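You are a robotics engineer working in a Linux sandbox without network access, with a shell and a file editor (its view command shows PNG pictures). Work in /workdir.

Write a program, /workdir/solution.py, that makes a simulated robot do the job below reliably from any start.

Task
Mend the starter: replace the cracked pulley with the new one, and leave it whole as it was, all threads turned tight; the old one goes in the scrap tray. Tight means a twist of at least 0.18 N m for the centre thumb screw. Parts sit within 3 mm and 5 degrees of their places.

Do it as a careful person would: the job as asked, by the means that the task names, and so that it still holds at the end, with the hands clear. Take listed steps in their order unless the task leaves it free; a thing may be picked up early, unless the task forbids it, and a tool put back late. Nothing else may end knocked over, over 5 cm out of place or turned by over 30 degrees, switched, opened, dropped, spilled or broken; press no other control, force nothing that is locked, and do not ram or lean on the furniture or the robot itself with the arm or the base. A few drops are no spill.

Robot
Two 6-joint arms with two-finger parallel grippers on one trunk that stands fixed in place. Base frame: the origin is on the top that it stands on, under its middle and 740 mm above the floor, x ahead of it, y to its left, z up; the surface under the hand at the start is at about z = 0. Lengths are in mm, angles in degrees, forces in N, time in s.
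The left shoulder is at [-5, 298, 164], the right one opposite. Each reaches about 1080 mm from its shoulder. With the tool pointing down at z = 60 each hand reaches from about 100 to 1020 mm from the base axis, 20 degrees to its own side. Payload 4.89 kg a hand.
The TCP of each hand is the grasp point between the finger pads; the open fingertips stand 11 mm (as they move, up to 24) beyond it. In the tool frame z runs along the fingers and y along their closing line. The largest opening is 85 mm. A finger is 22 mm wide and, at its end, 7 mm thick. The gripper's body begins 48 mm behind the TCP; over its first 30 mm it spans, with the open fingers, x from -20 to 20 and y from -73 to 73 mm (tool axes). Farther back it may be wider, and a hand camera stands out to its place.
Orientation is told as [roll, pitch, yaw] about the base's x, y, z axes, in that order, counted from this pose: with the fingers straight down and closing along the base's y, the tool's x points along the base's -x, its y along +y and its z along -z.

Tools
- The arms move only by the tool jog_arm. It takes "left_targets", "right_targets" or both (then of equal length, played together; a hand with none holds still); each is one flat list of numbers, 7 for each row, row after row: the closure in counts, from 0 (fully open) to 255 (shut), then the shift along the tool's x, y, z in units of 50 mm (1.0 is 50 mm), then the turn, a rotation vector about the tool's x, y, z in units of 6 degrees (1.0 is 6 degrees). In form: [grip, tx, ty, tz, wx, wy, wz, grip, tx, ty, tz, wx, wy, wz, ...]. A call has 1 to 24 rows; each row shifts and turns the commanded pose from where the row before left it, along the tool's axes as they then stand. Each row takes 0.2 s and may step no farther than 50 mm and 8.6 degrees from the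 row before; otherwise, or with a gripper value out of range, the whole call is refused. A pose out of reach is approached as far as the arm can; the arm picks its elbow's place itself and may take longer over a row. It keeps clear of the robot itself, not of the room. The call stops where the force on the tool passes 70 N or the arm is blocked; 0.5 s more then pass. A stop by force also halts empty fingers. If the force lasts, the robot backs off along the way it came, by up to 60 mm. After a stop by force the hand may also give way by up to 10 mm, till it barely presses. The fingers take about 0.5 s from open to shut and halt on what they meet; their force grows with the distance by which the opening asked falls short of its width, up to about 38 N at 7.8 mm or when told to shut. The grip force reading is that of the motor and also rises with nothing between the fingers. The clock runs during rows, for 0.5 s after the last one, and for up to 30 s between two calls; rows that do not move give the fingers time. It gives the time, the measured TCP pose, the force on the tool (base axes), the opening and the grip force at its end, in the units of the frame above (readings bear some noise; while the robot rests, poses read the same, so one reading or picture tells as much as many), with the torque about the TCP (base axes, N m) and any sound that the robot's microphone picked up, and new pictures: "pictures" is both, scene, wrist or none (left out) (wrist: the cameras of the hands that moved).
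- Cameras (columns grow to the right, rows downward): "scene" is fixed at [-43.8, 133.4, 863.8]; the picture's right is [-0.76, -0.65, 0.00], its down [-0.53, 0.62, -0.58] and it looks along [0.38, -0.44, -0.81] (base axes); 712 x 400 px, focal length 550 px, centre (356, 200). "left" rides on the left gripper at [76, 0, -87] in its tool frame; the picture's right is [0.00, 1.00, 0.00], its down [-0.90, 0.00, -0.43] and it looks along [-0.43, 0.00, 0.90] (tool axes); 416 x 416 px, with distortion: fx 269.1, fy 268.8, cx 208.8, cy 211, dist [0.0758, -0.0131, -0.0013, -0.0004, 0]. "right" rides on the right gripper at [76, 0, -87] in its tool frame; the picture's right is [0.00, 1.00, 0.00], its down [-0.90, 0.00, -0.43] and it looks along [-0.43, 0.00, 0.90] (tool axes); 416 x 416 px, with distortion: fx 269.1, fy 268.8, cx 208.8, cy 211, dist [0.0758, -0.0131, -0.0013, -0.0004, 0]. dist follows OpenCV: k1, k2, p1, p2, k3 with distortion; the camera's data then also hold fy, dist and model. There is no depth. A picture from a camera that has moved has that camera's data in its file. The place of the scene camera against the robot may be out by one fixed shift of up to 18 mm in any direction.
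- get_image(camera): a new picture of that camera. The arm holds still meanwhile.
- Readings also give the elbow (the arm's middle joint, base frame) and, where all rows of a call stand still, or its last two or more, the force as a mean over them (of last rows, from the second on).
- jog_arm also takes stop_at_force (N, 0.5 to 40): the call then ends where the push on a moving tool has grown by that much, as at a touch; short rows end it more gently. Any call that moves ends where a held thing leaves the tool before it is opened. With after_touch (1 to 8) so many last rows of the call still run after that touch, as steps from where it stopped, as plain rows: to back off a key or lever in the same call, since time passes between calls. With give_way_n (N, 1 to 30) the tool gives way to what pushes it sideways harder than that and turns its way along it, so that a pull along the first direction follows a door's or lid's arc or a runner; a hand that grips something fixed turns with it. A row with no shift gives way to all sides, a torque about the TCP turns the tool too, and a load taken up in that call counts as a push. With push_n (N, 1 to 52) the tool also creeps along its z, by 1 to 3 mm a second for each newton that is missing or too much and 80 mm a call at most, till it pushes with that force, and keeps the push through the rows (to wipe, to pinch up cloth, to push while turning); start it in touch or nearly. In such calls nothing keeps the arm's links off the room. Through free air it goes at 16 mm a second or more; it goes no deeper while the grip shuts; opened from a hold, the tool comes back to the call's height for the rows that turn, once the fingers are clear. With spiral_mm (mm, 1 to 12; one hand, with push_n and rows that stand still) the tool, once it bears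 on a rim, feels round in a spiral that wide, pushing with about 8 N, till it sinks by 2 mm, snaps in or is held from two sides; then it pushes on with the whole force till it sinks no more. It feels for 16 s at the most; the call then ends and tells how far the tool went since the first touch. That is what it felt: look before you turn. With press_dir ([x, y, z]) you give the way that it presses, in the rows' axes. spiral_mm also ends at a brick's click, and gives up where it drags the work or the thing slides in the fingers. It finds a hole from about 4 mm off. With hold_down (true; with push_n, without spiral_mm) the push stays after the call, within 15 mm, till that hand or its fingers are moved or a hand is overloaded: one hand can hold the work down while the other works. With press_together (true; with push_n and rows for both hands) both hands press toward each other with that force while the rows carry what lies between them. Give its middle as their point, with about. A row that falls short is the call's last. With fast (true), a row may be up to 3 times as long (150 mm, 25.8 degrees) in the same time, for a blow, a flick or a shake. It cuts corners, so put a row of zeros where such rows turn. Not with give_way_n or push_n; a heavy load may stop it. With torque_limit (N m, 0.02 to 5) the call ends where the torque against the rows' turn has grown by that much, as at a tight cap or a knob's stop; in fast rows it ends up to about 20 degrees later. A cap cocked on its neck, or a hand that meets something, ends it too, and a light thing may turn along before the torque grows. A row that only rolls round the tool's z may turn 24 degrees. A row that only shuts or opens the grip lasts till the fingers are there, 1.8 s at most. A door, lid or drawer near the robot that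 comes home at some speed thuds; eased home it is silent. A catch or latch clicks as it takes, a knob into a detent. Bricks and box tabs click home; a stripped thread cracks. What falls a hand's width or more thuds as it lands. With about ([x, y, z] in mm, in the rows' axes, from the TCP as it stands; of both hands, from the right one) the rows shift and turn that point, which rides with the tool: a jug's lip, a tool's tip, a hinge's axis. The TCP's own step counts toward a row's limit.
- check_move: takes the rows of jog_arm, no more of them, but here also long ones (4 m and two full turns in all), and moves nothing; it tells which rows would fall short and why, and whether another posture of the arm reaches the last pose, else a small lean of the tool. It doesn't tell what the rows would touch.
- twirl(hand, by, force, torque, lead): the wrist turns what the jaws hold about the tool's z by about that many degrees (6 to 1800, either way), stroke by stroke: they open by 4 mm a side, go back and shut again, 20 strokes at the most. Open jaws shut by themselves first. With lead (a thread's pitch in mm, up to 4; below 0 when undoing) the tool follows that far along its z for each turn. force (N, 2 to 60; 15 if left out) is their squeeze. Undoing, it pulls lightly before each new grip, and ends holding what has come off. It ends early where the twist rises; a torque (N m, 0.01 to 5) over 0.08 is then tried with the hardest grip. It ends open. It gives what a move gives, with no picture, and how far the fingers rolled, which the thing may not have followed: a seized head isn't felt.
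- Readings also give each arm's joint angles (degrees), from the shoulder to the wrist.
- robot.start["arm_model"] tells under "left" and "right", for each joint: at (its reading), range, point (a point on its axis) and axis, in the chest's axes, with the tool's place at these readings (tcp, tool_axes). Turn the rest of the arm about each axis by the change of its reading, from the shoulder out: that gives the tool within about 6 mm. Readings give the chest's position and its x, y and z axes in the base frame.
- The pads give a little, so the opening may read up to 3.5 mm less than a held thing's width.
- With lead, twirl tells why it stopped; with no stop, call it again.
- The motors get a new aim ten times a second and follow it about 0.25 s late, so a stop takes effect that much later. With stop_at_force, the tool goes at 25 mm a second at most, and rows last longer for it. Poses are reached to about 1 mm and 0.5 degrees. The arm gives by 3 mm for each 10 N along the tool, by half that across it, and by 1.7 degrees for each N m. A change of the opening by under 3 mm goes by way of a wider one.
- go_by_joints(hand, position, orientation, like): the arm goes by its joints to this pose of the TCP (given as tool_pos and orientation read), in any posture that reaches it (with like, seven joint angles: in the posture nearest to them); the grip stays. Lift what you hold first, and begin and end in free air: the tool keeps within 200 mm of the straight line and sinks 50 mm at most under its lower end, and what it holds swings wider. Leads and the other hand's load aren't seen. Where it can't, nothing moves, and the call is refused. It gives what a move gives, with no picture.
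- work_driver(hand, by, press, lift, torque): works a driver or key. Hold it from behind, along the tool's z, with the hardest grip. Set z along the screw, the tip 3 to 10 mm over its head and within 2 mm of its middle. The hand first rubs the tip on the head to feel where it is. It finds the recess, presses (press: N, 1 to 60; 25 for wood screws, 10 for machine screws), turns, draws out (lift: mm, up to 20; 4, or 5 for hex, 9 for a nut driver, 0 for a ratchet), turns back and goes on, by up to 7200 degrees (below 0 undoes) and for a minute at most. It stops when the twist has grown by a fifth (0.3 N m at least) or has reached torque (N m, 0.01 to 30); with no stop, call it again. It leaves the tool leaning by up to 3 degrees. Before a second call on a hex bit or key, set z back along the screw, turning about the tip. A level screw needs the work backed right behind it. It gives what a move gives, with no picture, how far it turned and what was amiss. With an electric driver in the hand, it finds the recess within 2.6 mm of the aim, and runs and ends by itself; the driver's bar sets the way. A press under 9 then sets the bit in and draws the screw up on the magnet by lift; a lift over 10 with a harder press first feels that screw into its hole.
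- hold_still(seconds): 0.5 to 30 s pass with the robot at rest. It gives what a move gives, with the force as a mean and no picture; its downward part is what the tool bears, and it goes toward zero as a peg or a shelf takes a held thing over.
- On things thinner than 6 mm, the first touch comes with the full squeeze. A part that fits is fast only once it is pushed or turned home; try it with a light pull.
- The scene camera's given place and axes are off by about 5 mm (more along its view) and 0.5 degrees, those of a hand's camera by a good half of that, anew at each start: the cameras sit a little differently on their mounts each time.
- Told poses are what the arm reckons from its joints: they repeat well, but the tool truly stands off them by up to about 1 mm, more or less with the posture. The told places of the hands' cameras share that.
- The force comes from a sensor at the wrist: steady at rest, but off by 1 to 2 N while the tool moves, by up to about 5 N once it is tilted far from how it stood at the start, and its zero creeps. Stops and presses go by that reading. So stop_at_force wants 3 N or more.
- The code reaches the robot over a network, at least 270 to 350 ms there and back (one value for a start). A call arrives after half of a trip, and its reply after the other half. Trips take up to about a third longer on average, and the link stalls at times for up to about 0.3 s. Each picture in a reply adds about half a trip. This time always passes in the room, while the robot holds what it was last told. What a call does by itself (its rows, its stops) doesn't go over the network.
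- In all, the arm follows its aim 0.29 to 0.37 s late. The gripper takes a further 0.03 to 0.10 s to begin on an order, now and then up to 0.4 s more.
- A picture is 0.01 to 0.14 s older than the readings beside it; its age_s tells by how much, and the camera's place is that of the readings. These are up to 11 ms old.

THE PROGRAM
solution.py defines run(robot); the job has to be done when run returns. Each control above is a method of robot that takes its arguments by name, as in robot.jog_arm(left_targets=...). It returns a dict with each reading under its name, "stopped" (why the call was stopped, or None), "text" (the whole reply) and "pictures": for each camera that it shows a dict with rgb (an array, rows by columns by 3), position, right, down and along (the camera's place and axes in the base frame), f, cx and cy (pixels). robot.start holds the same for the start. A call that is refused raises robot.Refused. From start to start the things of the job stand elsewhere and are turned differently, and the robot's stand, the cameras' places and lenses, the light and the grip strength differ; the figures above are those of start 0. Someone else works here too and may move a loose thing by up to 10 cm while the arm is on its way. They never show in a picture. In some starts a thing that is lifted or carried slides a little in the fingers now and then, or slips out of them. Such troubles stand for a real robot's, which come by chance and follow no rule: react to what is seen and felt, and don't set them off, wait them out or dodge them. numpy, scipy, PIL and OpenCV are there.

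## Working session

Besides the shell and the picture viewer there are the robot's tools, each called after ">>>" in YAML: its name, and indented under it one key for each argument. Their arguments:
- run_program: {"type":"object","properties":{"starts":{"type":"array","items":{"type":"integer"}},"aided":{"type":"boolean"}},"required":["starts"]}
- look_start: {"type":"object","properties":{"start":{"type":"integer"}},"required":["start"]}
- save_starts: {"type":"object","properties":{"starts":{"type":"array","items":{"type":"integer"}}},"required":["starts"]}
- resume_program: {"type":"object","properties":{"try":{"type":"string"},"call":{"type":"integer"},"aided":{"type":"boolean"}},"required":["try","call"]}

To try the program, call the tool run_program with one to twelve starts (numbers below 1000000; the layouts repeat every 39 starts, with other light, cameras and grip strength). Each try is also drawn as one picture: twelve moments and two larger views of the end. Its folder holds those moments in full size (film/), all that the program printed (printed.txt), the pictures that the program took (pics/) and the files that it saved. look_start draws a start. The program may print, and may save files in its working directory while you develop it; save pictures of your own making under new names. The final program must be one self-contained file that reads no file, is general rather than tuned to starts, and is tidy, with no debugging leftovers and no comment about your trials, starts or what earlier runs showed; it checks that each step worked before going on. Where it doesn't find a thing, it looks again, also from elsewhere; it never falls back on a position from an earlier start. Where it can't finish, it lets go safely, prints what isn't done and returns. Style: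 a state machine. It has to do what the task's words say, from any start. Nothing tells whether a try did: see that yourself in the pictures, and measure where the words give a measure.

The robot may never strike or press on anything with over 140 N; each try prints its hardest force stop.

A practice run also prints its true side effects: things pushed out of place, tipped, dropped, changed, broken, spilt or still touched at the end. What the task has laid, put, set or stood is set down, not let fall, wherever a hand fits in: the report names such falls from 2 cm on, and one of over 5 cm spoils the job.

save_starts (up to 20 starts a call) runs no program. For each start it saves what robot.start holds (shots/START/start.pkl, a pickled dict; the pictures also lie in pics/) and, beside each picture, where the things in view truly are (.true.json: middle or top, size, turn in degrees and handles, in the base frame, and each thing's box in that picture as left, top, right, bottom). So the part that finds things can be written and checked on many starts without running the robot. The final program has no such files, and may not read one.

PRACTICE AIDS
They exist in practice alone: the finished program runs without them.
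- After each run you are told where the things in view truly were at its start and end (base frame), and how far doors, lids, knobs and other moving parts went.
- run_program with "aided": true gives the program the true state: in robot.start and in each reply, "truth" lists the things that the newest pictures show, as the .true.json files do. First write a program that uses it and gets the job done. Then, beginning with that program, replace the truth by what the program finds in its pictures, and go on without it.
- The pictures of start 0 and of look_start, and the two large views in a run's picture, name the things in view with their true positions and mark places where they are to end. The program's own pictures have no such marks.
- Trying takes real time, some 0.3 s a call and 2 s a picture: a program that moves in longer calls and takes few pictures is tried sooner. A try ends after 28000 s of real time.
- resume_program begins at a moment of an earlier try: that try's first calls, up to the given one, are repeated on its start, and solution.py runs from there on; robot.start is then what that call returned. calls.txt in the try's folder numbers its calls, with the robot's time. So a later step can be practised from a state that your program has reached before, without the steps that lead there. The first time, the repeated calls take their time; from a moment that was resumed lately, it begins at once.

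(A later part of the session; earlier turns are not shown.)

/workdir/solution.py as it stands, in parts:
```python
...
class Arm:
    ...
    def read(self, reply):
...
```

View /workdir/runs/035_start88/film.png

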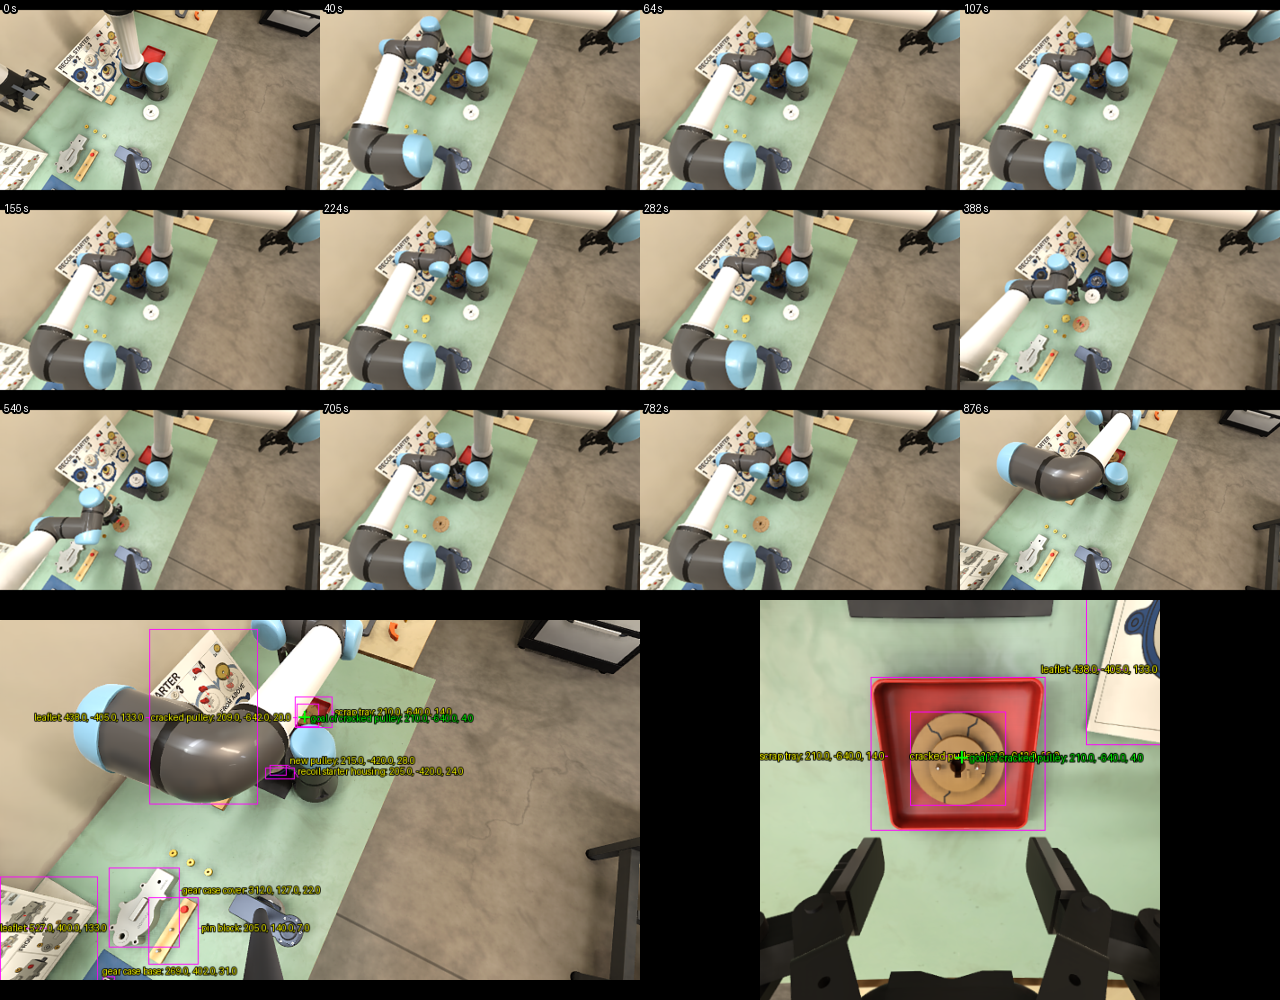

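```bash
cd /workdir && cat build.sh && diff -r src src_035 && ./build.sh final && wc -l solution.py && python3 -c "import ast;ast.parse(open('solution.py').read());print('ok')"
```

```text
#!/bin/bash
cd /workdir
cat src/[a-h]_*.py > solution.py
if [ "$1" != final ]; then cat src/z_dev.py >> solution.py; for f in "$@"; do cat src/$f.py >> solution.py; done; fi
wc -l solution.py
1799 solution.py
1799 solution.py
ok
```

```bash
cd /workdir && sed -n 1,420p solution.py
```

```text
"""Mend the recoil starter: swap the cracked pulley for the new one and close it up again.

The left arm does the work on the starter, the right arm takes the old pulley to the scrap tray.
Everything is found by fitting the parts' outlines to the pictures of the hand cameras.
Lengths are in mm, angles in degrees, forces in N.
"""
import math
import re
from collections import Counter
from contextlib import suppress
from dataclasses import dataclass, replace
from itertools import islice, product

import cv2
import numpy as np
from scipy.ndimage import gaussian_filter1d, maximum_filter1d
from scipy.spatial import ConvexHull
from scipy.spatial.transform import Rotation


class Trouble(Exception):
    """A step has not worked and cannot be put right where it happened."""


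class OutOfReach(Trouble):
    """This arm cannot get at a thing."""


# ---------------------------------------------------------------- geometry

def pose(position=(0, 0, 0), yaw=0.0):
    """The 4 x 4 pose of something upright."""
    out = np.eye(4)
    out[:3, :3] = Rotation.from_euler('z', yaw, degrees=True).as_matrix()
    out[:3, 3] = position
    return out


def nudged(frame, change):
    """A pose shifted along, and turned about, its own axes."""
    step = np.eye(4)
    step[:3, :3] = Rotation.from_rotvec(np.radians(change[3:6])).as_matrix()
    step[:3, 3] = change[:3]
    return frame @ step


def change_between(frame, other):
    """The nudge that takes one pose to another."""
    step = np.linalg.inv(frame) @ other
    return np.array([*step[:3, 3], *np.degrees(Rotation.from_matrix(step[:3, :3]).as_rotvec())])


def carried_by(frame, points):
    return np.asarray(points, float) @ frame[:3, :3].T + frame[:3, 3]


def yaw_of(frame):
    return math.degrees(math.atan2(frame[1, 0] - frame[0, 1], frame[0, 0] + frame[1, 1]))


def tilt_of(frame):
    return math.degrees(math.acos(np.clip(frame[2, 2], -1, 1)))


def wrapped(angle, period=360.0):
    return (angle + period / 2) % period - period / 2


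def heading(angle):
    return np.array([math.cos(math.radians(angle)), math.sin(math.radians(angle)), 0.0])


def direction_of(vector):
    return math.degrees(math.atan2(vector[1], vector[0]))


def gap(a, b):
    """The level distance between two points."""
    return math.hypot(a[0] - b[0], a[1] - b[1])


def middle_of(points):
    return (points.min(axis=0) + points.max(axis=0)) / 2


def taut_line(x, y):
    """The indices of the points on which a string rests that is stretched over them all."""
    corners = []
    for i in range(len(x)):
        while len(corners) > 1 and y[corners[-1]] <= np.interp(x[corners[-1]], x[[corners[-2], i]], y[[corners[-2], i]]) + 0.3:
            corners.pop()
        corners.append(i)
    return corners


# ---------------------------------------------------------------- the parts

# Colours are measured against the bench's own colour.  An edge is known by the mix of
# red, green and blue in which the material stands out from what lies beside it.
BLUE, RED, BROWN, BRASS = (-1, 0, 1), (1, -1, 0), (1, 0, -1), (1, 0, -0.6)
WHITE, LIGHT = (0.6, 0, 0.4), (0.4, 0.4, 0.2)
GLOSSY = (0.45, 0.45, 0.1)      # may be lighter or darker than its background

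# When an edge shows: seen from the part's upper or lower side, or where its wall faces the camera or faces away.
FROM_ABOVE, FROM_BELOW, FACING, AVERTED = range(4)


def edge_rows(points, normals, colour, shows):
    """One row for each sample of an edge: point, normal out of the material, colour, showing, gloss."""
    return np.hstack([points, normals, np.tile([*colour, shows, colour is GLOSSY], (len(points), 1))])


def arc(radius, z, colour, shows=FROM_ABOVE, centre=(0, 0), span=(0, 360), hole=False):
    length = math.radians(span[1] - span[0]) * radius
    count = max(4, round(4.5 * math.sqrt(length * (span[1] - span[0]) / 360)))
    normals = np.array([heading(span[0] + (i + 0.5) / count * (span[1] - span[0])) for i in range(count)])
    return edge_rows(normals * radius + [centre[0], centre[1], z], -normals if hole else normals, colour, shows)


def sides(corners, z, colour, shows=FROM_ABOVE, spacing=1.5):
    """Straight edges from corner to corner, the material being on their left."""
    rows = []
    for a, b in zip(np.array(corners[:-1], float), np.array(corners[1:], float)):
        length = np.linalg.norm(b - a)
        along = (b - a) / length
        steps = np.linspace(0.6 * spacing, length - 0.6 * spacing, max(2, round(length / spacing)))
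        points = np.column_stack([a + steps[:, None] * along, np.full(len(steps), z)])
        rows.append(edge_rows(points, np.tile([along[1], -along[0], 0], (len(steps), 1)), colour, shows))
    return np.vstack(rows)


def box(x, y):
    return [(x, y), (-x, y), (-x, -y), (x, -y), (x, y)]


class Solid:
    """A convex piece of a part, between two heights.  One with a colour class helps to find the part after a fall."""

    def __init__(self, outline, bottom, top, hue=None):
        self.corners = np.array([(x, y, z) for z in (bottom, top) for x, y in outline], float)
        self.planes = np.unique(ConvexHull(self.corners).equations.round(6), axis=0)
        self.hue = hue

    def distance(self, points):
        """About how far each point lies outside; below 0 inside."""
        return (points @ self.planes[:, :3].T + self.planes[:, 3]).max(axis=1)


def circle(radius, centre=(0, 0)):
    return [radius * heading(angle)[:2] + centre[:2] for angle in range(0, 360, 15)]


@dataclass
class Grip:
    point: tuple        # midway between the places that the pads touch, in the part's frame
    depth: float        # how far the fingertips go below that point
    turns: tuple        # the hand's possible yaws against the part
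    width: float
    opening: float      # before and after
    squeeze: float      # the opening asked while holding


@dataclass(eq=False)
class Part:
    """A thing of the job.  Its frame is at its foot, on its axis (a pawl's: on its hole)."""
    name: str
    edges: np.ndarray
    hue: str            # its colour class
    patch: tuple        # height, radius on which the hue is found, radius on which it is not
    period: float       # the turn after which it looks the same; 0 if round
    solids: tuple
    grip: Grip = None
    rests: tuple = ()   # of a small part, the ways in which it lies still: turns about x, then z

    def __post_init__(self):
        self.corners = np.vstack([solid.corners for solid in self.solids])
        self.radius = np.linalg.norm(self.corners[:, :2], axis=1).max()
        self.middle = middle_of(self.solids[0].corners)


LUG_ANGLES = (-90, 30, 150)
PAWL_SLANT = -16      # of its length against its x axis
PAWL_OUTLINE = [(0, -6.15), (8.05, -5.63), (17.15, -8.92), (20, -5.9), (13.05, 2.57), (1.18, 5.85)]


def housing_edges():
    """The rim and the three lugs; the shaft's wings lie along x."""
    rows = []
    for angle in LUG_ANGLES:
        lug = 68.05 * heading(angle)
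        rows += [arc(58.1, 22, BLUE, AVERTED, span=(angle + 12, angle + 108)),
                 arc(8.1, 22, BLUE, AVERTED, lug, (angle - 110, angle + 110)),
                 arc(2.55, 22, BLUE, FROM_ABOVE, lug, hole=True)]
    return np.vstack(rows)


def pulley_edges(colour):
    """The flange, and the bore with its slot along x."""
    rows = [arc(48, 13.1, colour, AVERTED, span=(a, a + 90)) for a in (0, 90, 180, 270)]
    for s in (1, -1):
        slot = s * np.array([(7.4, 3.05), (12.55, 3.05), (12.55, -3.05), (7.4, -3.05)])
        rows += [sides(slot, 22, LIGHT, spacing=1.0), arc(7.5, 22, LIGHT, span=(s * 90 - 55, s * 90 + 55), hole=True)]
    return np.vstack(rows)


def pawl_edges(z, outline_shows, hole_shows):
    return np.vstack([sides(PAWL_OUTLINE, z, RED, outline_shows), arc(6, z, RED, outline_shows, span=(80, 270)),
                      arc(2.8, 5 + 1.06 * (z - 5), RED, hole_shows, hole=True)])


def plate_edges():
    return np.vstack([*(arc(25.1, z, BRASS, shows, span=(a, a + 180)) for z, shows in ((14, AVERTED), (5.3, FACING)) for a in (0, 180)),
                      arc(3.7, 7, LIGHT, hole=True)])


def screw_edges():
    return np.vstack([arc(12.5, z, GLOSSY, shows, span=(a, a + 90))
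                      for z, shows in ((31, AVERTED), (23, FACING)) for a in (0, 90, 180, 270)])


def stand_edges():
    return np.vstack([sides(box(30, 22), 20, BROWN, AVERTED, 3), arc(3.5, 20, LIGHT, hole=True)])


def pulley(name, colour, hue):
    solids = (Solid(circle(48), 0, 13, hue), Solid(circle(28.5), 13, 22), *(Solid(circle(2.8, (0, y)), 22, 32) for y in (19, -19)))
    return Part(name, pulley_edges(colour), hue, (13, 40, 62), 180, solids, Grip((0, 0, 19), 4, ANY_WAY, 57, 72, 49))


ANY_WAY = tuple(range(-180, 180, 15))

HOUSING = Part('housing', housing_edges(), 'blue', (22, 56, 85), 120,
               (Solid(circle(58), 0, 22), Solid(circle(7), 22, 42), *(Solid(circle(8, 68 * heading(a)), 0, 22) for a in LUG_ANGLES)))
NEW_PULLEY = pulley('new pulley', WHITE, 'white')
OLD_PULLEY = pulley('cracked pulley', BROWN, 'brown')
PAWL = Part('pawl', pawl_edges(10, AVERTED, FROM_ABOVE), 'red', (8, 3, 19), 360, (Solid(PAWL_OUTLINE + circle(6)[7:18], 0, 10, 'red'),),
            Grip((7, -2, 6.2), 4, (PAWL_SLANT - 90, PAWL_SLANT + 90), 26.5, 38, 21.5),
            ((0, 14), (180, 14), (90, 9.4), (-90, 15.4), (0, 194), (180, 194), (-90, 189.4), (90, 195.4)))
LOOSE_PAWL = replace(PAWL, edges=np.vstack([PAWL.edges, pawl_edges(0, FACING, FROM_BELOW)]))
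PLATE = Part('friction plate', plate_edges(), 'brass', (12, 19, 36), 0, (Solid(circle(25), 5.3, 14, 'brass'), Solid(circle(7), 0, 5.3)),
             Grip((0, 0, 9.7), 4.5, ANY_WAY, 50, 64, 43))
SCREW = Part('thumb screw', screw_edges(), 'black', (27, 7, 24), 0,
             (Solid(circle(12.8), 21, 31, 'black'), Solid(circle(6), 12, 21, 'steel'), Solid(circle(3), 0, 12, 'steel')),
             Grip((0, 0, 27), 10.8, ANY_WAY, 26, 36, 19), ((0, 0), (65, 0), (90, 0), (180, 0)))
STAND = Part('screw stand', stand_edges(), 'brown', (20, 15, 50), 180, (Solid(box(30, 22), 0, 20),))
TRAY = Part('scrap tray', np.vstack([sides(box(75, 75), 28, RED, AVERTED, 8), sides(box(75, 75), 0, RED, FACING, 8)]), 'red', (16, 62, 120), 90,
            tuple(Solid(np.add(box(x, y), (s * (75 - x), s * (75 - y))), 0, 28) for x, y in ((75, 1.5), (1.5, 75)) for s in (1, -1)))

MAT_TOP = 3.0
PULLEY_SEAT, PLATE_SEAT = 9.0, 37.0     # heights over the housing's foot
SCREW_HOME, THREAD_START = 32.0, 38.0
THREAD_PITCH = 1.0
FULL_TRAVEL = 360 * (THREAD_START - SCREW_HOME) / THREAD_PITCH
PINS = (pose((0, 19, 22), 0), pose((0, -19, 22), 180))      # where the pawls sit on a pulley


# ---------------------------------------------------------------- seeing

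def fingertip_depth(width):
    """How far the fingertips stand beyond the TCP at an opening."""
    return float(np.interp(width, [0, 18, 26, 41, 55, 68, 85], [24.6, 24.8, 24.3, 22.9, 20.4, 17.2, 11.3]))


def bench_colour(rgb):
    """The middle colour of a picture's green pixels."""
    rgb = rgb.reshape(-1, 3).astype(float)
    green = rgb[(rgb[:, 1] > 1.015 * np.maximum(rgb[:, 0], rgb[:, 2])) & (rgb[:, 1] > 60)]
    green = green if len(green) > 2000 else rgb
    return np.median(green / (green[:, 1:2] + 1), axis=0) * np.median(green[:, 1])


def camera_frame(picture):
    frame = pose(picture['position'])
    u, _, vt = np.linalg.svd(np.array([picture['right'], picture['down'], picture['along']]).T)
    frame[:3, :3] = u @ vt
    return frame


class View:
    """A picture of a hand camera, with the hand as it stood.

    `mount` is the correction of the camera's told place, `held` the part in the fingers and its pose.
    """

    def __init__(self, picture, bench, mount, hand, width, held=None):
        self.lens = (picture['f'], picture.get('fy', picture['f']), picture['cx'], picture['cy'])
        self.dist = picture.get('dist', np.zeros(5))
        self.image = ((picture['rgb'] + 3.0) / bench).astype(np.float32)
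        self.told = camera_frame(picture)
        self.camera = nudged(self.told, mount)
        self.hand, self.width, self.held = hand, width, held
        self.behind_load = self.silhouette([] if held is None else [held])

    def project(self, points, camera=None):
        camera = self.camera if camera is None else camera
        local = (points - camera[:3, 3]) @ camera[:3, :3]
        depth = np.maximum(local[..., 2], 1.0)
        x, y = np.clip(local[..., 0] / depth, -1.5, 1.5), np.clip(local[..., 1] / depth, -1.5, 1.5)
        k1, k2, p1, p2, k3 = self.dist
        r2 = x * x + y * y
        gain = 1 + r2 * (k1 + r2 * (k2 + r2 * k3))
        fx, fy, cx, cy = self.lens
        return np.stack([fx * (x * gain + 2 * p1 * x * y + p2 * (r2 + 2 * x * x)) + cx,
                         fy * (y * gain + p1 * (r2 + 2 * y * y) + 2 * p2 * x * y) + cy], axis=-1)

    def sample(self, pixels, image=None):
        """The picture's values at an array (rows x columns x 2) of pixel positions."""
        return cv2.remap(self.image if image is None else image, pixels.astype(np.float32), None,
                         cv2.INTER_LINEAR, borderMode=cv2.BORDER_REPLICATE)

    def sees(self, points, past_load=True):
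        """Which points lie in the picture, hidden neither by the gripper nor by what it holds."""
        pixels = self.project(points)
        rows, columns = self.image.shape[:2]
        clear = ((pixels > 2) & (pixels < [columns - 3, rows - 3])).all(axis=-1)
        to_hand = np.linalg.inv(self.hand)
        eye, local = carried_by(to_hand, self.camera[:3, 3]), carried_by(to_hand, points)
        tip = -fingertip_depth(self.width) - 1.5
        for x in (-20, -12, 0, 12):
            share = (x - eye[0]) / np.maximum(local[..., 0] - eye[0], 1e-6)
            y, z = np.abs(eye[1] + share * (local[..., 1] - eye[1])), eye[2] + share * (local[..., 2] - eye[2])
            finger = (z > (tip if x > -20 else tip + 36)) & (y > self.width / 2 - 2.5) & (y < self.width / 2 + 11 + 0.8 * (z - tip - 8).clip(0))
            clear &= ~((share < 1) & (finger | (z > 36)))
        if past_load:
            column, row = np.moveaxis(pixels.clip(0, [columns - 1, rows - 1]).astype(int), -1, 0)
            clear &= self.behind_load[row, column] == 0
        return clear

    def silhouette(self, placed):
        """A mask of the pixels that some parts, each at its pose, take up, with a margin."""
        mask = np.zeros(self.image.shape[:2], np.uint8)
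        for part, frame in placed:
            for solid in part.solids:
                cv2.fillConvexPoly(mask, cv2.convexHull(self.project(carried_by(frame, solid.corners)).astype(np.int32)), 1)
        return cv2.dilate(mask, cv2.getStructuringElement(cv2.MORPH_ELLIPSE, (7, 7)))

    def hue(self, name):
        """A picture of how surely each pixel is of a colour class, from 0 to 1."""
        red, green, blue = np.moveaxis(np.log(cv2.GaussianBlur(self.image, (0, 0), 0.8)), -1, 0)
        u, v = red - green, blue - green
        warm, rosy, light = u - v, u + 0.5 * v, np.maximum(red, blue)
        margins = {
            'bench': lambda: [0.5 + (0.1 - np.hypot(u, v)) / 0.06, (green + 1.0) / 0.3],
            'blue': lambda: [(-warm - 0.2) / 0.3],
            'red': lambda: [(u + 0.3 * v - 0.6) / 0.3],
            'brown': lambda: [(warm - 0.25) / 0.2, (0.85 - u) / 0.2, (rosy - 0.12) / 0.08],
            'brass': lambda: [np.maximum((warm - 0.2) / 0.2, (green - 0.3) / 0.1), (0.2 - rosy) / 0.08],
            'white': lambda: [(u + v - 0.06) / 0.1, (0.35 - np.abs(warm)) / 0.1, (green + 0.45) / 0.3],
            'steel': lambda: [(rosy - 0.04) / 0.08, (0.4 - np.abs(warm)) / 0.15, (light + 0.9) / 0.4],
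            'black': lambda: [(rosy - 0.06) / 0.08, (0.45 - np.abs(warm)) / 0.15, (-0.45 - light) / 0.25],
            'dark': lambda: [(-0.45 - light) / 0.25],
        }
        return np.min(margins[name](), axis=0).clip(0, 1)

    def patches(self, name, others):
        """A colour class without thin fringes, its bleeding into the dark, wide areas, and what known parts account for."""
        hue = cv2.morphologyEx(self.hue(name), cv2.MORPH_OPEN, np.ones((5, 5)) if name == 'steel' else np.ones((3, 3)))
        if name == 'red':
            hue *= self.image[..., 0]
            hue /= cv2.dilate(hue, np.ones((7, 7))).clip(0.3)
        if name == 'black':
            hue = (-np.log(cv2.GaussianBlur(self.image, (0, 0), 0.8).mean(axis=2)) / 1.6).clip(0, 1.3) * np.maximum(hue, 0.7)
        if name in ('red', 'steel'):
            _, areas, stats, _ = cv2.connectedComponentsWithStats((hue > 0.3).astype(np.uint8))
            wide = (areas > 0) & (stats[areas, cv2.CC_STAT_AREA] > (42 * self.lens[0] / (self.camera[2, 3] - 25)) ** 2)
            hue *= 1 - cv2.dilate(wide.astype(np.uint8), np.ones((5, 5)))
        return hue * (1 - self.silhouette([(part, frame) for part, frame in others if part.hue == name]))

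    def plan(self, name, grid, z):
        """A colour class laid out on a level grid of points, and where that grid is seen."""
        points = np.dstack([grid, np.full(grid.shape[:2], float(z))])
        seen = self.sees(points)
        return self.sample(self.project(points), self.hue(name)) * seen, seen

    def shows_colour(self, part, frame):
        """Whether a round part's colour is there in the picture, all round its axis."""
        height, radius, _ = part.patch
        ring = carried_by(frame, [radius * heading(angle) + [0, 0, height] for angle in range(0, 360, 15)])
        seen = self.sees(ring)
        return seen.sum() > 6 and self.sample(self.project(ring)[None], self.hue(part.hue))[0, seen].mean() > 0.6

    def showing(self, part, frame):
        """The rows of a part's edges that should show, were it at that pose."""
        points = carried_by(frame, part.edges[:, :3])
        toward = (self.camera[:3, 3] - points) @ frame[:3, :3]
        above, facing = toward[:, 2] > 0, (toward * part.edges[:, 3:6]).sum(axis=1) > 0
        shown = np.choose(part.edges[:, 9].astype(int), [above, ~above, facing == above, facing != above])
        in_hand = self.held is not None and self.held[0] is part and gap(self.held[1][:3, 3], frame[:3, 3]) < 25 \
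            and abs(self.held[1][2, 3] - frame[2, 3]) < 15
        return part.edges[shown & self.sees(points, not in_hand)]

    def edges_near(self, rows, frame, reach):
        """For each edge sample: the nearby pixel where the picture has such an edge, its normal, its strength."""
        points, normals = carried_by(frame, rows[:, :3]), rows[:, 3:6] @ frame[:3, :3].T
        pixels = self.project(points)
        along = self.project(points + 0.1 * np.cross(frame[:3, 2], normals)) - pixels
        across = along[:, ::-1] * [1, -1] / np.linalg.norm(along, axis=1, keepdims=True)
        across *= np.sign(((self.project(points + 0.1 * normals) - pixels) * across).sum(axis=1, keepdims=True))
        offsets = np.arange(-reach - 2, reach + 2.01, 0.25)
        profile = (self.sample(pixels[:, None] + offsets[:, None] * across[:, None]) * rows[:, None, 6:9]).sum(axis=2)
        slope = -4 * gaussian_filter1d(profile, 2.5, axis=1, order=1)
        slope = np.where(rows[:, 10:], np.abs(slope), slope)
        before, at, after = slope[:, 7:-9], slope[:, 8:-8], slope[:, 9:-7]
        peaks = at * (at >= before) * (at > after)
        best = (np.arange(len(rows)), (peaks * np.exp(-0.7 * (offsets[8:-8] / reach) ** 2)).argmax(axis=1))
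        curve = np.minimum(before[best] - 2 * at[best] + after[best], -1e-9)
        found = offsets[8:-8][best[1]] + 0.25 * np.clip(0.5 * (before[best] - after[best]) / curve, -1, 1)
        return pixels + found[:, None] * across, across, peaks[best]


@dataclass
class Fit:
    frame: np.ndarray
    quality: float      # the share of the showing edge samples that are met in the pictures
    cover: float = 1.0  # the share of all edge samples that show, in the best picture
    mount: np.ndarray = None


ON_A_SURFACE = (30, 30, 0.2, 0, 0, 30)
AT_ANY_HEIGHT = (30, 30, 5, 0, 0, 30)
```

```bash
cd /workdir && sed -n 420,800p solution.py
```

```text
AT_ANY_HEIGHT = (30, 30, 5, 0, 0, 30)
EDGE_STRENGTH = 0.035
FOUND = 0.35        # the least match at which a fallen thing counts as found


def refine(views, part, frame, freedom=ON_A_SURFACE, axes=None, mount_freedom=(0,) * 6, reaches=(4, 3, 2, 2), seeds=None):
    """Least-squares fit of a part's edges to pictures.

    `freedom` is how far each of the six coordinates may be off, in the frame `axes`; `mount_freedom` is the same for
    the camera.
    """
    spread = np.array([*freedom, *mount_freedom], float)
    if axes is None:
        axes = frame
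        spread[5] *= part.period > 0
    rest = np.linalg.inv(axes) @ frame
    free = np.flatnonzero(spread)
    state = np.zeros(12)
    cameras = [view.camera for view in views]

    def misses(values):
        at = nudged(axes, values[:6]) @ rest
        return np.concatenate([((view.project(carried_by(at, rows[:, :3]), nudged(camera, values[6:])) - pixels) * across).sum(axis=1)
                               for view, camera, rows, pixels, across, _ in matches])

    for reach in reaches:
        matches = []
        for view, camera, frame in zip(views, cameras, seeds or [nudged(axes, state[:6]) @ rest] * len(views)):
            view.camera = nudged(camera, state[6:])
            rows = view.showing(part, frame)
            if len(rows):
                matches.append((view, camera, rows, *view.edges_near(rows, frame, reach)))
            view.camera = camera
        seeds = None
        if not matches:
            return Fit(frame, 0.0, 0.0, state[6:])
        strength = np.concatenate([match[5] for match in matches])
        for _ in range(3):
            miss = misses(state)
            slopes = np.column_stack([(misses(state + 0.01 * np.eye(12)[i]) - miss) / 0.01 for i in free])
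            weight = (strength / EDGE_STRENGTH - 0.5).clip(0, 1) / (1 + (miss / max(0.2 * reach, 1.5 * np.median(np.abs(miss)))) ** 2) / 0.5 ** 2
            normal = slopes.T @ (weight[:, None] * slopes) + np.diag(spread[free] ** -2)
            state[free] -= np.linalg.solve(normal, slopes.T @ (weight * miss) + state[free] / spread[free] ** 2)
    met = (np.abs(misses(state)) < 0.9) & (strength > EDGE_STRENGTH)
    cover = max(len(match[2]) for match in matches) / len(part.edges)
    return Fit(nudged(axes, state[:6]) @ rest, float(met.mean()), cover, state[6:])


def search(view, part, frame, shift, turn, step, turn_step):
    """The pose near `frame` at which the part's edges have the most contrast, by trying all on a grid."""
    image = cv2.GaussianBlur(view.image, (0, 0), max(0.5, 0.4 * step * view.lens[0] / np.linalg.norm(view.camera[:3, 3] - frame[:3, 3])))
    offsets = np.arange(-round(shift / step), round(shift / step) + 1) * step
    shifts = np.array([(x, y, 0) for x in offsets for y in offsets])
    turns = np.arange(-round(turn / turn_step), round(turn / turn_step) + 1) * turn_step if part.period else [0]
    best, best_score = frame, -np.inf
    for angle in turns:
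        turned = nudged(frame, [0, 0, 0, 0, 0, angle])
        rows = view.showing(part, turned)
        if len(rows) == 0:
            continue
        inside, outside = (view.sample(view.project(carried_by(turned, rows[:, :3] + side * rows[:, 3:6]) + shifts[:, None]), image)
                           for side in (-max(step, 1.0), max(step, 1.0)))
        contrast = ((inside - outside) * rows[:, 6:9]).sum(axis=2)
        score = np.where(rows[:, 10], np.abs(contrast), contrast).clip(-0.1, 0.3).sum(axis=1) / (len(rows) + 5)
        if score.max() > best_score:
            best, best_score = pose(shifts[score.argmax()]) @ turned, score.max()
    return best


def level_grid(centre, half, step):
    offsets = np.arange(-half, half + step / 2, step)
    return np.dstack(np.meshgrid(centre[0] + offsets, centre[1] + offsets, indexing='ij'))


def candidates(view, part, centre, half, z):
    """Places within `half` of a centre where a patch of the part's colour and size lies, the likeliest first."""
    height, inner, outer = part.patch
    step = min(3.0, inner / 2)
    grid = level_grid(centre, half + outer, step)
    hue, seen = view.plan(part.hue, grid, z + height)
    distance = np.linalg.norm(level_grid((0, 0), step * math.ceil(outer / step + 1), step), axis=2)

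    def ring_mean(radius, least):
        ring = (np.abs(distance - radius) < step).astype(np.float32)
        total, count = (cv2.filter2D(a.astype(np.float32), -1, ring, borderType=cv2.BORDER_CONSTANT) for a in (hue, seen))
        return total / np.maximum(count, least * ring.sum())

    score = cv2.GaussianBlur(ring_mean(inner, 0.7) - ring_mean(outer, 0.3), (0, 0), 0.3 * (outer - inner) / step / 2)
    peaks = np.argwhere((score == cv2.dilate(score, np.ones((9, 9)))) & (score > 0.2))
    return [grid[i, j] for i, j in sorted(peaks, key=lambda ij: -score[ij[0], ij[1]])[:4]]


def match(view, part, frame, shift, turn, freedom=ON_A_SURFACE):
    """Fit a part that lies within a shift and a turn of a pose."""
    if shift > 3:
        frame = search(view, part, frame, shift, turn, 2.0, min(12.0, 180 / part.radius))
        turn = turn if part.period == 180 else min(turn, 12)
    return refine([view], part, search(view, part, frame, 2.4, turn, 0.8, min(6.0, 120 / part.radius)), freedom)


def discover(view, part, centre, half, z, freedom=ON_A_SURFACE):
    """All fits of a part that stands at height z within `half` of a centre, the best first."""
    fits = [match(view, part, pose([x, y, z]), 10, part.period / 2, freedom) for x, y in candidates(view, part, centre, half, z)]
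    return sorted(fits, key=lambda fit: -fit.quality * min(1.0, fit.cover / 0.5))


def outline_contrast(view, hue, corners, offset):
    """For each of many poses of a convex solid: how much more of a hue lies just inside its outline than just outside."""
    pixels = view.project(corners)
    ends = np.take_along_axis(pixels, (pixels @ np.transpose(circle(1))).argmax(axis=1)[..., None], axis=1)
    along = np.roll(ends, -1, axis=1) - ends
    length = np.linalg.norm(along, axis=2)
    out = along[..., ::-1] * [offset, -offset] / (length[..., None] + 1e-6)
    contrast = sum(view.sample(ends + share * along - out, hue) - view.sample(ends + share * along + out, hue) for share in (0.25, 0.75))
    return (contrast * length).sum(axis=1) / (2 * length.sum(axis=1))


def support(others, points, margin):
    """How high some parts, each at its pose, reach near each of some points."""
    return np.max([(np.linalg.norm(points[..., :2] - frame[:2, 3], axis=-1) < part.radius + margin) * (frame[2, 3] + part.corners[:, 2].max())
                   for part, frame in others], axis=0)


def blobs(views, part, grid, allowed, others):
    """Points over the allowed cells of a grid where the pictures agree on a patch of the part's colour and size."""
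    size = np.ptp(part.solids[0].corners[:, 1]) / 2
    points = np.vstack([np.dstack([grid, np.full(grid.shape[:2], z)]) for z in range(5, 70, 6)])
    votes, voters = np.zeros(points.shape[:2]), 1.5
    for view in views:
        hue = sum(view.patches(name, others) for name in {solid.hue for solid in part.solids if solid.hue})
        pixels = size * view.lens[0] / (1.1 * view.camera[2, 3] - 15)
        spots = cv2.GaussianBlur(hue, (0, 0), 0.4 * pixels) - cv2.GaussianBlur(hue, (0, 0), 1.5 * pixels)
        seen = view.sees(points)
        votes, voters = votes + np.sqrt(view.sample(view.project(points), spots).clip(0)) * seen, voters + seen
    votes *= np.tile(allowed, (len(points) // len(grid), 1)) * (points[..., 2] < support(others, points, size) + 32) / voters
    found = []
    while len(found) < 10 and votes.max() > 0.12:
        found.append(points[np.unravel_index(votes.argmax(), votes.shape)])
        votes[np.linalg.norm(points[..., :2] - found[-1][:2], axis=2) < size + 20] = 0
    return found


def tumbled(views, part, near, others):
    """The fit of a part that may lie any way up near a point: many guesses climb toward the best match of its outlines.

    `others` are the known parts with their poses.  A match in fewer than three pictures counts for less.
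    """
    solids = [solid for solid in part.solids if solid.hue]
    size = np.ptp(solids[0].corners[:, 1]) / 2
    hues = [{solid.hue: view.patches(solid.hue, others) for solid in solids} for view in views]
    random = np.random.default_rng(0)
    places = near + random.normal(0, 7, (1, 2500, 3))
    turns = Rotation.random(2500, random_state=0).as_matrix()[None]
    for spread, keep in zip(np.geomspace(1, 0.05, 40), np.geomspace(200, 10, 40).astype(int)):
        sunk = (turns[..., 2, :] @ (part.corners - part.middle).T).min(axis=2) + places[..., 2] + 1.5
        scores = 0.01 * turns[..., 2, 2] + sunk.clip(None, 0) / 20
        for solid, weight in zip(solids, (1, 1, 0.4)):
            corners = ((solid.corners - part.middle) @ np.swapaxes(turns, 2, 3) + places[:, :, None]).reshape(scores.size, -1, 3)
            for view, hue in zip(views, hues):
                offset = max(1.0, 0.45 * size * spread) * view.lens[0] / np.linalg.norm(view.camera[:3, 3] - near)
                blurred = cv2.GaussianBlur(hue[solid.hue], (0, 0), 0.5 * offset)
                scores += weight * outline_contrast(view, blurred, corners, offset).reshape(scores.shape) / max(len(views), 3)
        best = np.argsort(-scores.max(axis=0))[:keep]
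        best = (scores.argmax(axis=0)[best], best)
        steps = random.normal(size=(12, keep, 6)) * random.uniform(0, spread, (12, keep, 2)).repeat(3, axis=2) * ([0.5 * size] * 3 + [0.6] * 3)
        steps[0] = 0
        places = places[best] + steps[..., :3]
        turns = Rotation.from_rotvec(steps[..., 3:].reshape(-1, 3)).as_matrix().reshape(12, keep, 3, 3) @ turns[best]
    frame = pose(places[0, 0])
    frame[:3, :3] = turns[0, 0]
    change = wrapped(-tilt_of(frame), 180)
    hinge = np.cross(frame[2, :3], (0, 0, 1))
    if abs(change) < 9:
        frame = nudged(frame, [0, 0, 0, *(change * hinge / (np.linalg.norm(hinge) + 1e-9))])
    return Fit(nudged(frame, [*-part.middle, 0, 0, 0]), scores.max())


def hinge_of(part, frame):
    """The direction of the level line about which a fallen part has rolled over."""
    return direction_of(frame[:3, :3] @ heading(PAWL_SLANT)) if part is PAWL else direction_of(frame[:3, 2]) + 90


def at_rest(views, part, frame, near, others):
    """A small part's outlines tell only roughly how it lies, so its edges are tried in each way that it can rest."""
    fits = [Fit(frame, 0.0)]
    for (roll, turn), middle, sunk in product(part.rests, (carried_by(frame, part.middle), near), (0, 4, 8)):
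        axes = pose(middle - [0, 0, sunk], hinge_of(part, frame))
        guess = nudged(nudged(axes, [0, 0, 0, roll, 0, 0]) @ pose(yaw=turn), [*-part.middle, 0, 0, 0])
        fit = refine(views, LOOSE_PAWL if part is PAWL else part, guess, (3, 3, 3, 0, 0, 15), axes, reaches=(5, 4, 3, 2, 2))
        if -3 < carried_by(fit.frame, part.corners)[:, 2].min() < support(others, middle, part.radius) + 6:
            fits.append(fit)
    return max(fits, key=lambda fit: fit.quality - (0.15 * (fit.frame[:3, 2] @ frame[:3, 2] < 0) if part is SCREW else 0))


def lying(views, part, near, others):
    """The fit of a fallen part near a point: by its edges where these are clear, else by its outlines."""
    rough = tumbled(views, part, near, others)
    exact = at_rest(views, part, rough.frame, near, others)
    return Fit((exact if exact.quality > FOUND else rough).frame, max(rough.quality + 0.3 * exact.quality, exact.quality - 0.25))


# ---------------------------------------------------------------- the arms

# The hand's frame is at the TCP, with z up while the fingers point down and the camera toward -x.
# A stance is that frame as [x, y, z, lean about x, lean about y, yaw], the yaw counted through whole turns.
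TOOL_AXES = np.diag([-1.0, 1.0, -1.0])
FULL_OPENING = 85.2
WRIST_RANGE = 166.0
WRIST_BEND = 48.0       # the most that the hand may lean across the arm; beyond it the fingers near the forearm
WRIST_OFFSET = 134.0    # of the wrist from the upright plane in which the arm bends
WRIST_HEIGHT = 242.0    # of the wrist over the TCP
WRIST_LINK = 100.0      # from the forearm to the wrist
GIVE = 0.3              # mm for each newton along the tool
HAND_OUTLINE = ((40, 0, 60), (0, 63, 40), (0, -63, 40), (-88, 0, 87))


def stance(position, yaw):
    return np.array([*position, 0, 0, yaw], float)


def frame_of(st):
    return nudged(pose(st[:3], st[5]), [0, 0, 0, st[3], st[4], 0])


def stance_of(frame, near_yaw):
    yaw = near_yaw + wrapped(yaw_of(frame) - near_yaw)
    lean = np.degrees(Rotation.from_matrix(pose(yaw=yaw)[:3, :3].T @ frame[:3, :3]).as_rotvec())
    return np.array([*frame[:3, 3], lean[0], lean[1], yaw])


def raised(st, height):
    return st + [0, 0, height, 0, 0, 0]


def turned(st, angle):
    return st + [0, 0, 0, 0, 0, angle]


class Arm:
    """One arm with its gripper and camera.  Rows are relative, so it keeps track of the commanded stance, `aim`."""

    def __init__(self, robot, side):
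        self.robot, self.side = robot, side
        model = robot.start['arm_model'][side]
        self.base = np.array(model['point'][0]) + robot.start['chest position']
        self.wrist_sense = math.copysign(1, model['axis'][-1][2])
        self.read(robot.start)
        self.aim, self.landings, self.waiting = self.at.copy(), 1, []
        self.opening, self.load, self.grip = FULL_OPENING, None, None
        self.bench, self.mount, self.calibrated = None, np.zeros(6), False
        self.camera_to_hand, self.looks = np.linalg.inv(camera_frame(robot.start['pictures'][side])) @ self.frame, 0

    def read(self, reply):
        self.frame = pose(reply[f'{self.side}_tool_pos'])
        self.frame[:3, :3] = Rotation.from_euler('xyz', reply[f'{self.side}_orientation'], degrees=True).as_matrix()
        wrist = reply[f'{self.side}_joint angles'][-1]
        self.at = stance_of(self.frame, self.wrist_sense * wrist + self.bearing(self.frame[:3, 3]))
        self.force = np.array(reply[f'{self.side}_contact_force'], float)
        self.twist = float(reply[f'{self.side}_moment'][2])
        self.width = float(reply[f'{self.side}_width'])

    def bearing(self, point):
        return direction_of(point[:2] - self.base[:2])

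    def swing_at(self, st):
        """The direction of the plane in which the arm bends at a stance, and where its wrist is then."""
        wrist = carried_by(frame_of(st), (0, 0, WRIST_HEIGHT))
        return self.bearing(wrist) + self.wrist_sense * math.degrees(math.asin(min(1.0, WRIST_OFFSET / gap(wrist, self.base)))), wrist

    def wrist_at(self, st):
        """About what the last joint would read at a stance."""
        return self.wrist_sense * (st[5] - self.swing_at(st)[0])

    def may_stand(self, st, other):
        """A rough test of a stance against the arm's reach, its own forearm, the bench and the other arm's foot."""
        swing, wrist = self.swing_at(st)
        radius = gap(wrist, self.base)
        link = np.cross(heading(swing + 90), wrist - st[:3])
        return (radius > 230 and math.hypot(math.sqrt(radius ** 2 - WRIST_OFFSET ** 2) - WRIST_LINK, wrist[2] - self.base[2]) < 818
                and abs(swing) < 170 and abs(st[5] - swing) < 175
                and np.linalg.norm(link) > WRIST_HEIGHT * math.cos(math.radians(WRIST_BEND))
                and wrist[2] - WRIST_LINK * link[2] / np.linalg.norm(link) > 120
                and all(gap(point, other.base) > 92 for point in carried_by(frame_of(st), HAND_OUTLINE)))

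    def ways(self, frame):
        """The stances that give a frame, within the wrist's range."""
        nearest = stance_of(frame, self.at[5])
        return [st for st in (turned(nearest, a) for a in (-360, 0, 360)) if abs(self.wrist_at(st)) < WRIST_RANGE]

    def row(self, shift=(0, 0, 0), turn=(0, 0, 0)):
        return [round(255 * (1 - self.opening / FULL_OPENING)), *(TOOL_AXES @ shift / 50), *(TOOL_AXES @ turn / 6)]

    def rows(self, path, step, turn_step):
        """The rows that lead from the aim through a list of stances, leg by leg."""
        legs = []
        for here, there in zip([self.aim, *path], path):
            count = math.ceil(max(np.linalg.norm((there - here)[:3]) / step, np.linalg.norm((there - here)[3:]) / turn_step))
            frames = [frame_of(here + (there - here) * i / max(count, 1)) for i in range(count + 1)]
            legs.append([self.row(*np.split(change_between(a, b), 2)) for a, b in zip(frames, frames[1:])])
        return legs

    def reaches(self, path):
        """How many stances of a path the arm would get through.  It is checked as finely as the 24 rows of a call allow."""
        for stride, step in product((1, 2, 4, 8), 40 * 1.3 ** np.arange(9)):
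            legs = self.rows(path[(len(path) - 1) % stride::stride], step, min(step / 3, 100))
            if sum(map(len, legs)) <= 24:
                break
        flat = [float(value) for leg in legs for row in leg for value in row]
        if not flat:
            return len(path)
        try:
            short = re.search(r'fall short: row (\d+)', self.robot.check_move(**{f'{self.side}_targets': flat})['text'])
        except self.robot.Refused:
            return 0
        missed = np.count_nonzero(np.cumsum([len(leg) for leg in legs]) >= int(short[1])) if short else 0
        return max(0, len(path) - stride * missed)

    def play(self, rows, end, later=False, **options):
        """Send rows that end at a stance, or keep them for the next call.  Returns whether they ran to their end."""
        self.waiting += rows
        self.aim = end.copy()
        whole, start = True, self.at
        while self.waiting and not later:
            rows, self.waiting = self.waiting[:24], self.waiting[24:]
            try:
                reply = self.robot.jog_arm(**{f'{self.side}_targets': [float(value) for row in rows for value in row]},
                                           pictures='none', **options)
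            except self.robot.Refused as refusal:
                self.waiting, self.aim = [], self.at.copy()
                raise Trouble(f'a move was refused: {refusal}') from None
            self.read(reply)
            if reply['stopped'] or 'out of reach' in reply['text']:
                whole, self.waiting, self.aim, self.landings = False, [], self.at.copy(), 1
            if self.load is not None and ('left the tool' in reply['text'] or self.width < self.grip.squeeze + 1):
                self.lose_load(start)
        return whole

    def lose_load(self, start):
        """The load has left the fingers, some way back on the way from a stance."""
        thing, self.load, self.waiting, self.aim = self.load, None, [], self.at.copy()
        thing.put(pose((start - self.at)[:3] * min(0.5, 100 / (gap(start, self.at) + 1))) @ thing.frame)
        thing.fallen = True
        raise Trouble(f'the {thing.part.name} slipped out of the fingers')

    def move(self, *path, step=48.0, later=False, **options):
        """Go through stances.  Each free landing also tells a little about where the aim truly is."""
        force = self.force
        whole = self.play(sum(self.rows(path, step, 8.4), []) + [self.row()] * (not later), path[-1], later, **options)
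        if whole and not later and np.linalg.norm(self.force - force) < 2:
            self.landings += 1
            self.aim += (self.at - self.aim) / min(self.landings, 4)
        return whole

    def follow(self, path):
        """Go along a route without cutting the corners after its first rise and before its last descent."""
        for stretch in (path[:1], path[1:-1]):
            self.move(*stretch, later=True)
            self.waiting.append(self.row())
        return self.move(path[-1])

    def roll(self, angle, row_angle=23.0, before=0, after=0, **options):
        """Turn about the tool's own axis, with rows at rest before and after."""
        count = math.ceil(abs(angle) / row_angle)
        rows = [self.row()] * before + [self.row(turn=(0, 0, angle / max(count, 1)))] * count + [self.row()] * after
        whole = self.play(rows, stance_of(nudged(frame_of(self.aim), [0, 0, 0, 0, 0, angle]), self.aim[5] + angle), **options)
        if 'push_n' in options:
            self.aim[2] = self.at[2] - GIVE * options['push_n']
        return whole

    def rest(self):
        """Stand still for steady readings."""
        self.play([self.row()] * 3, self.aim)

    def ease(self):
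        """Stop pushing, with the next call."""
        self.move(raised(self.aim, max(0.0, self.at[2] - 0.3 - self.aim[2])), later=True)

    def open_to(self, opening, later=False):
        self.opening = opening
        self.play([self.row()], self.aim, later)
```

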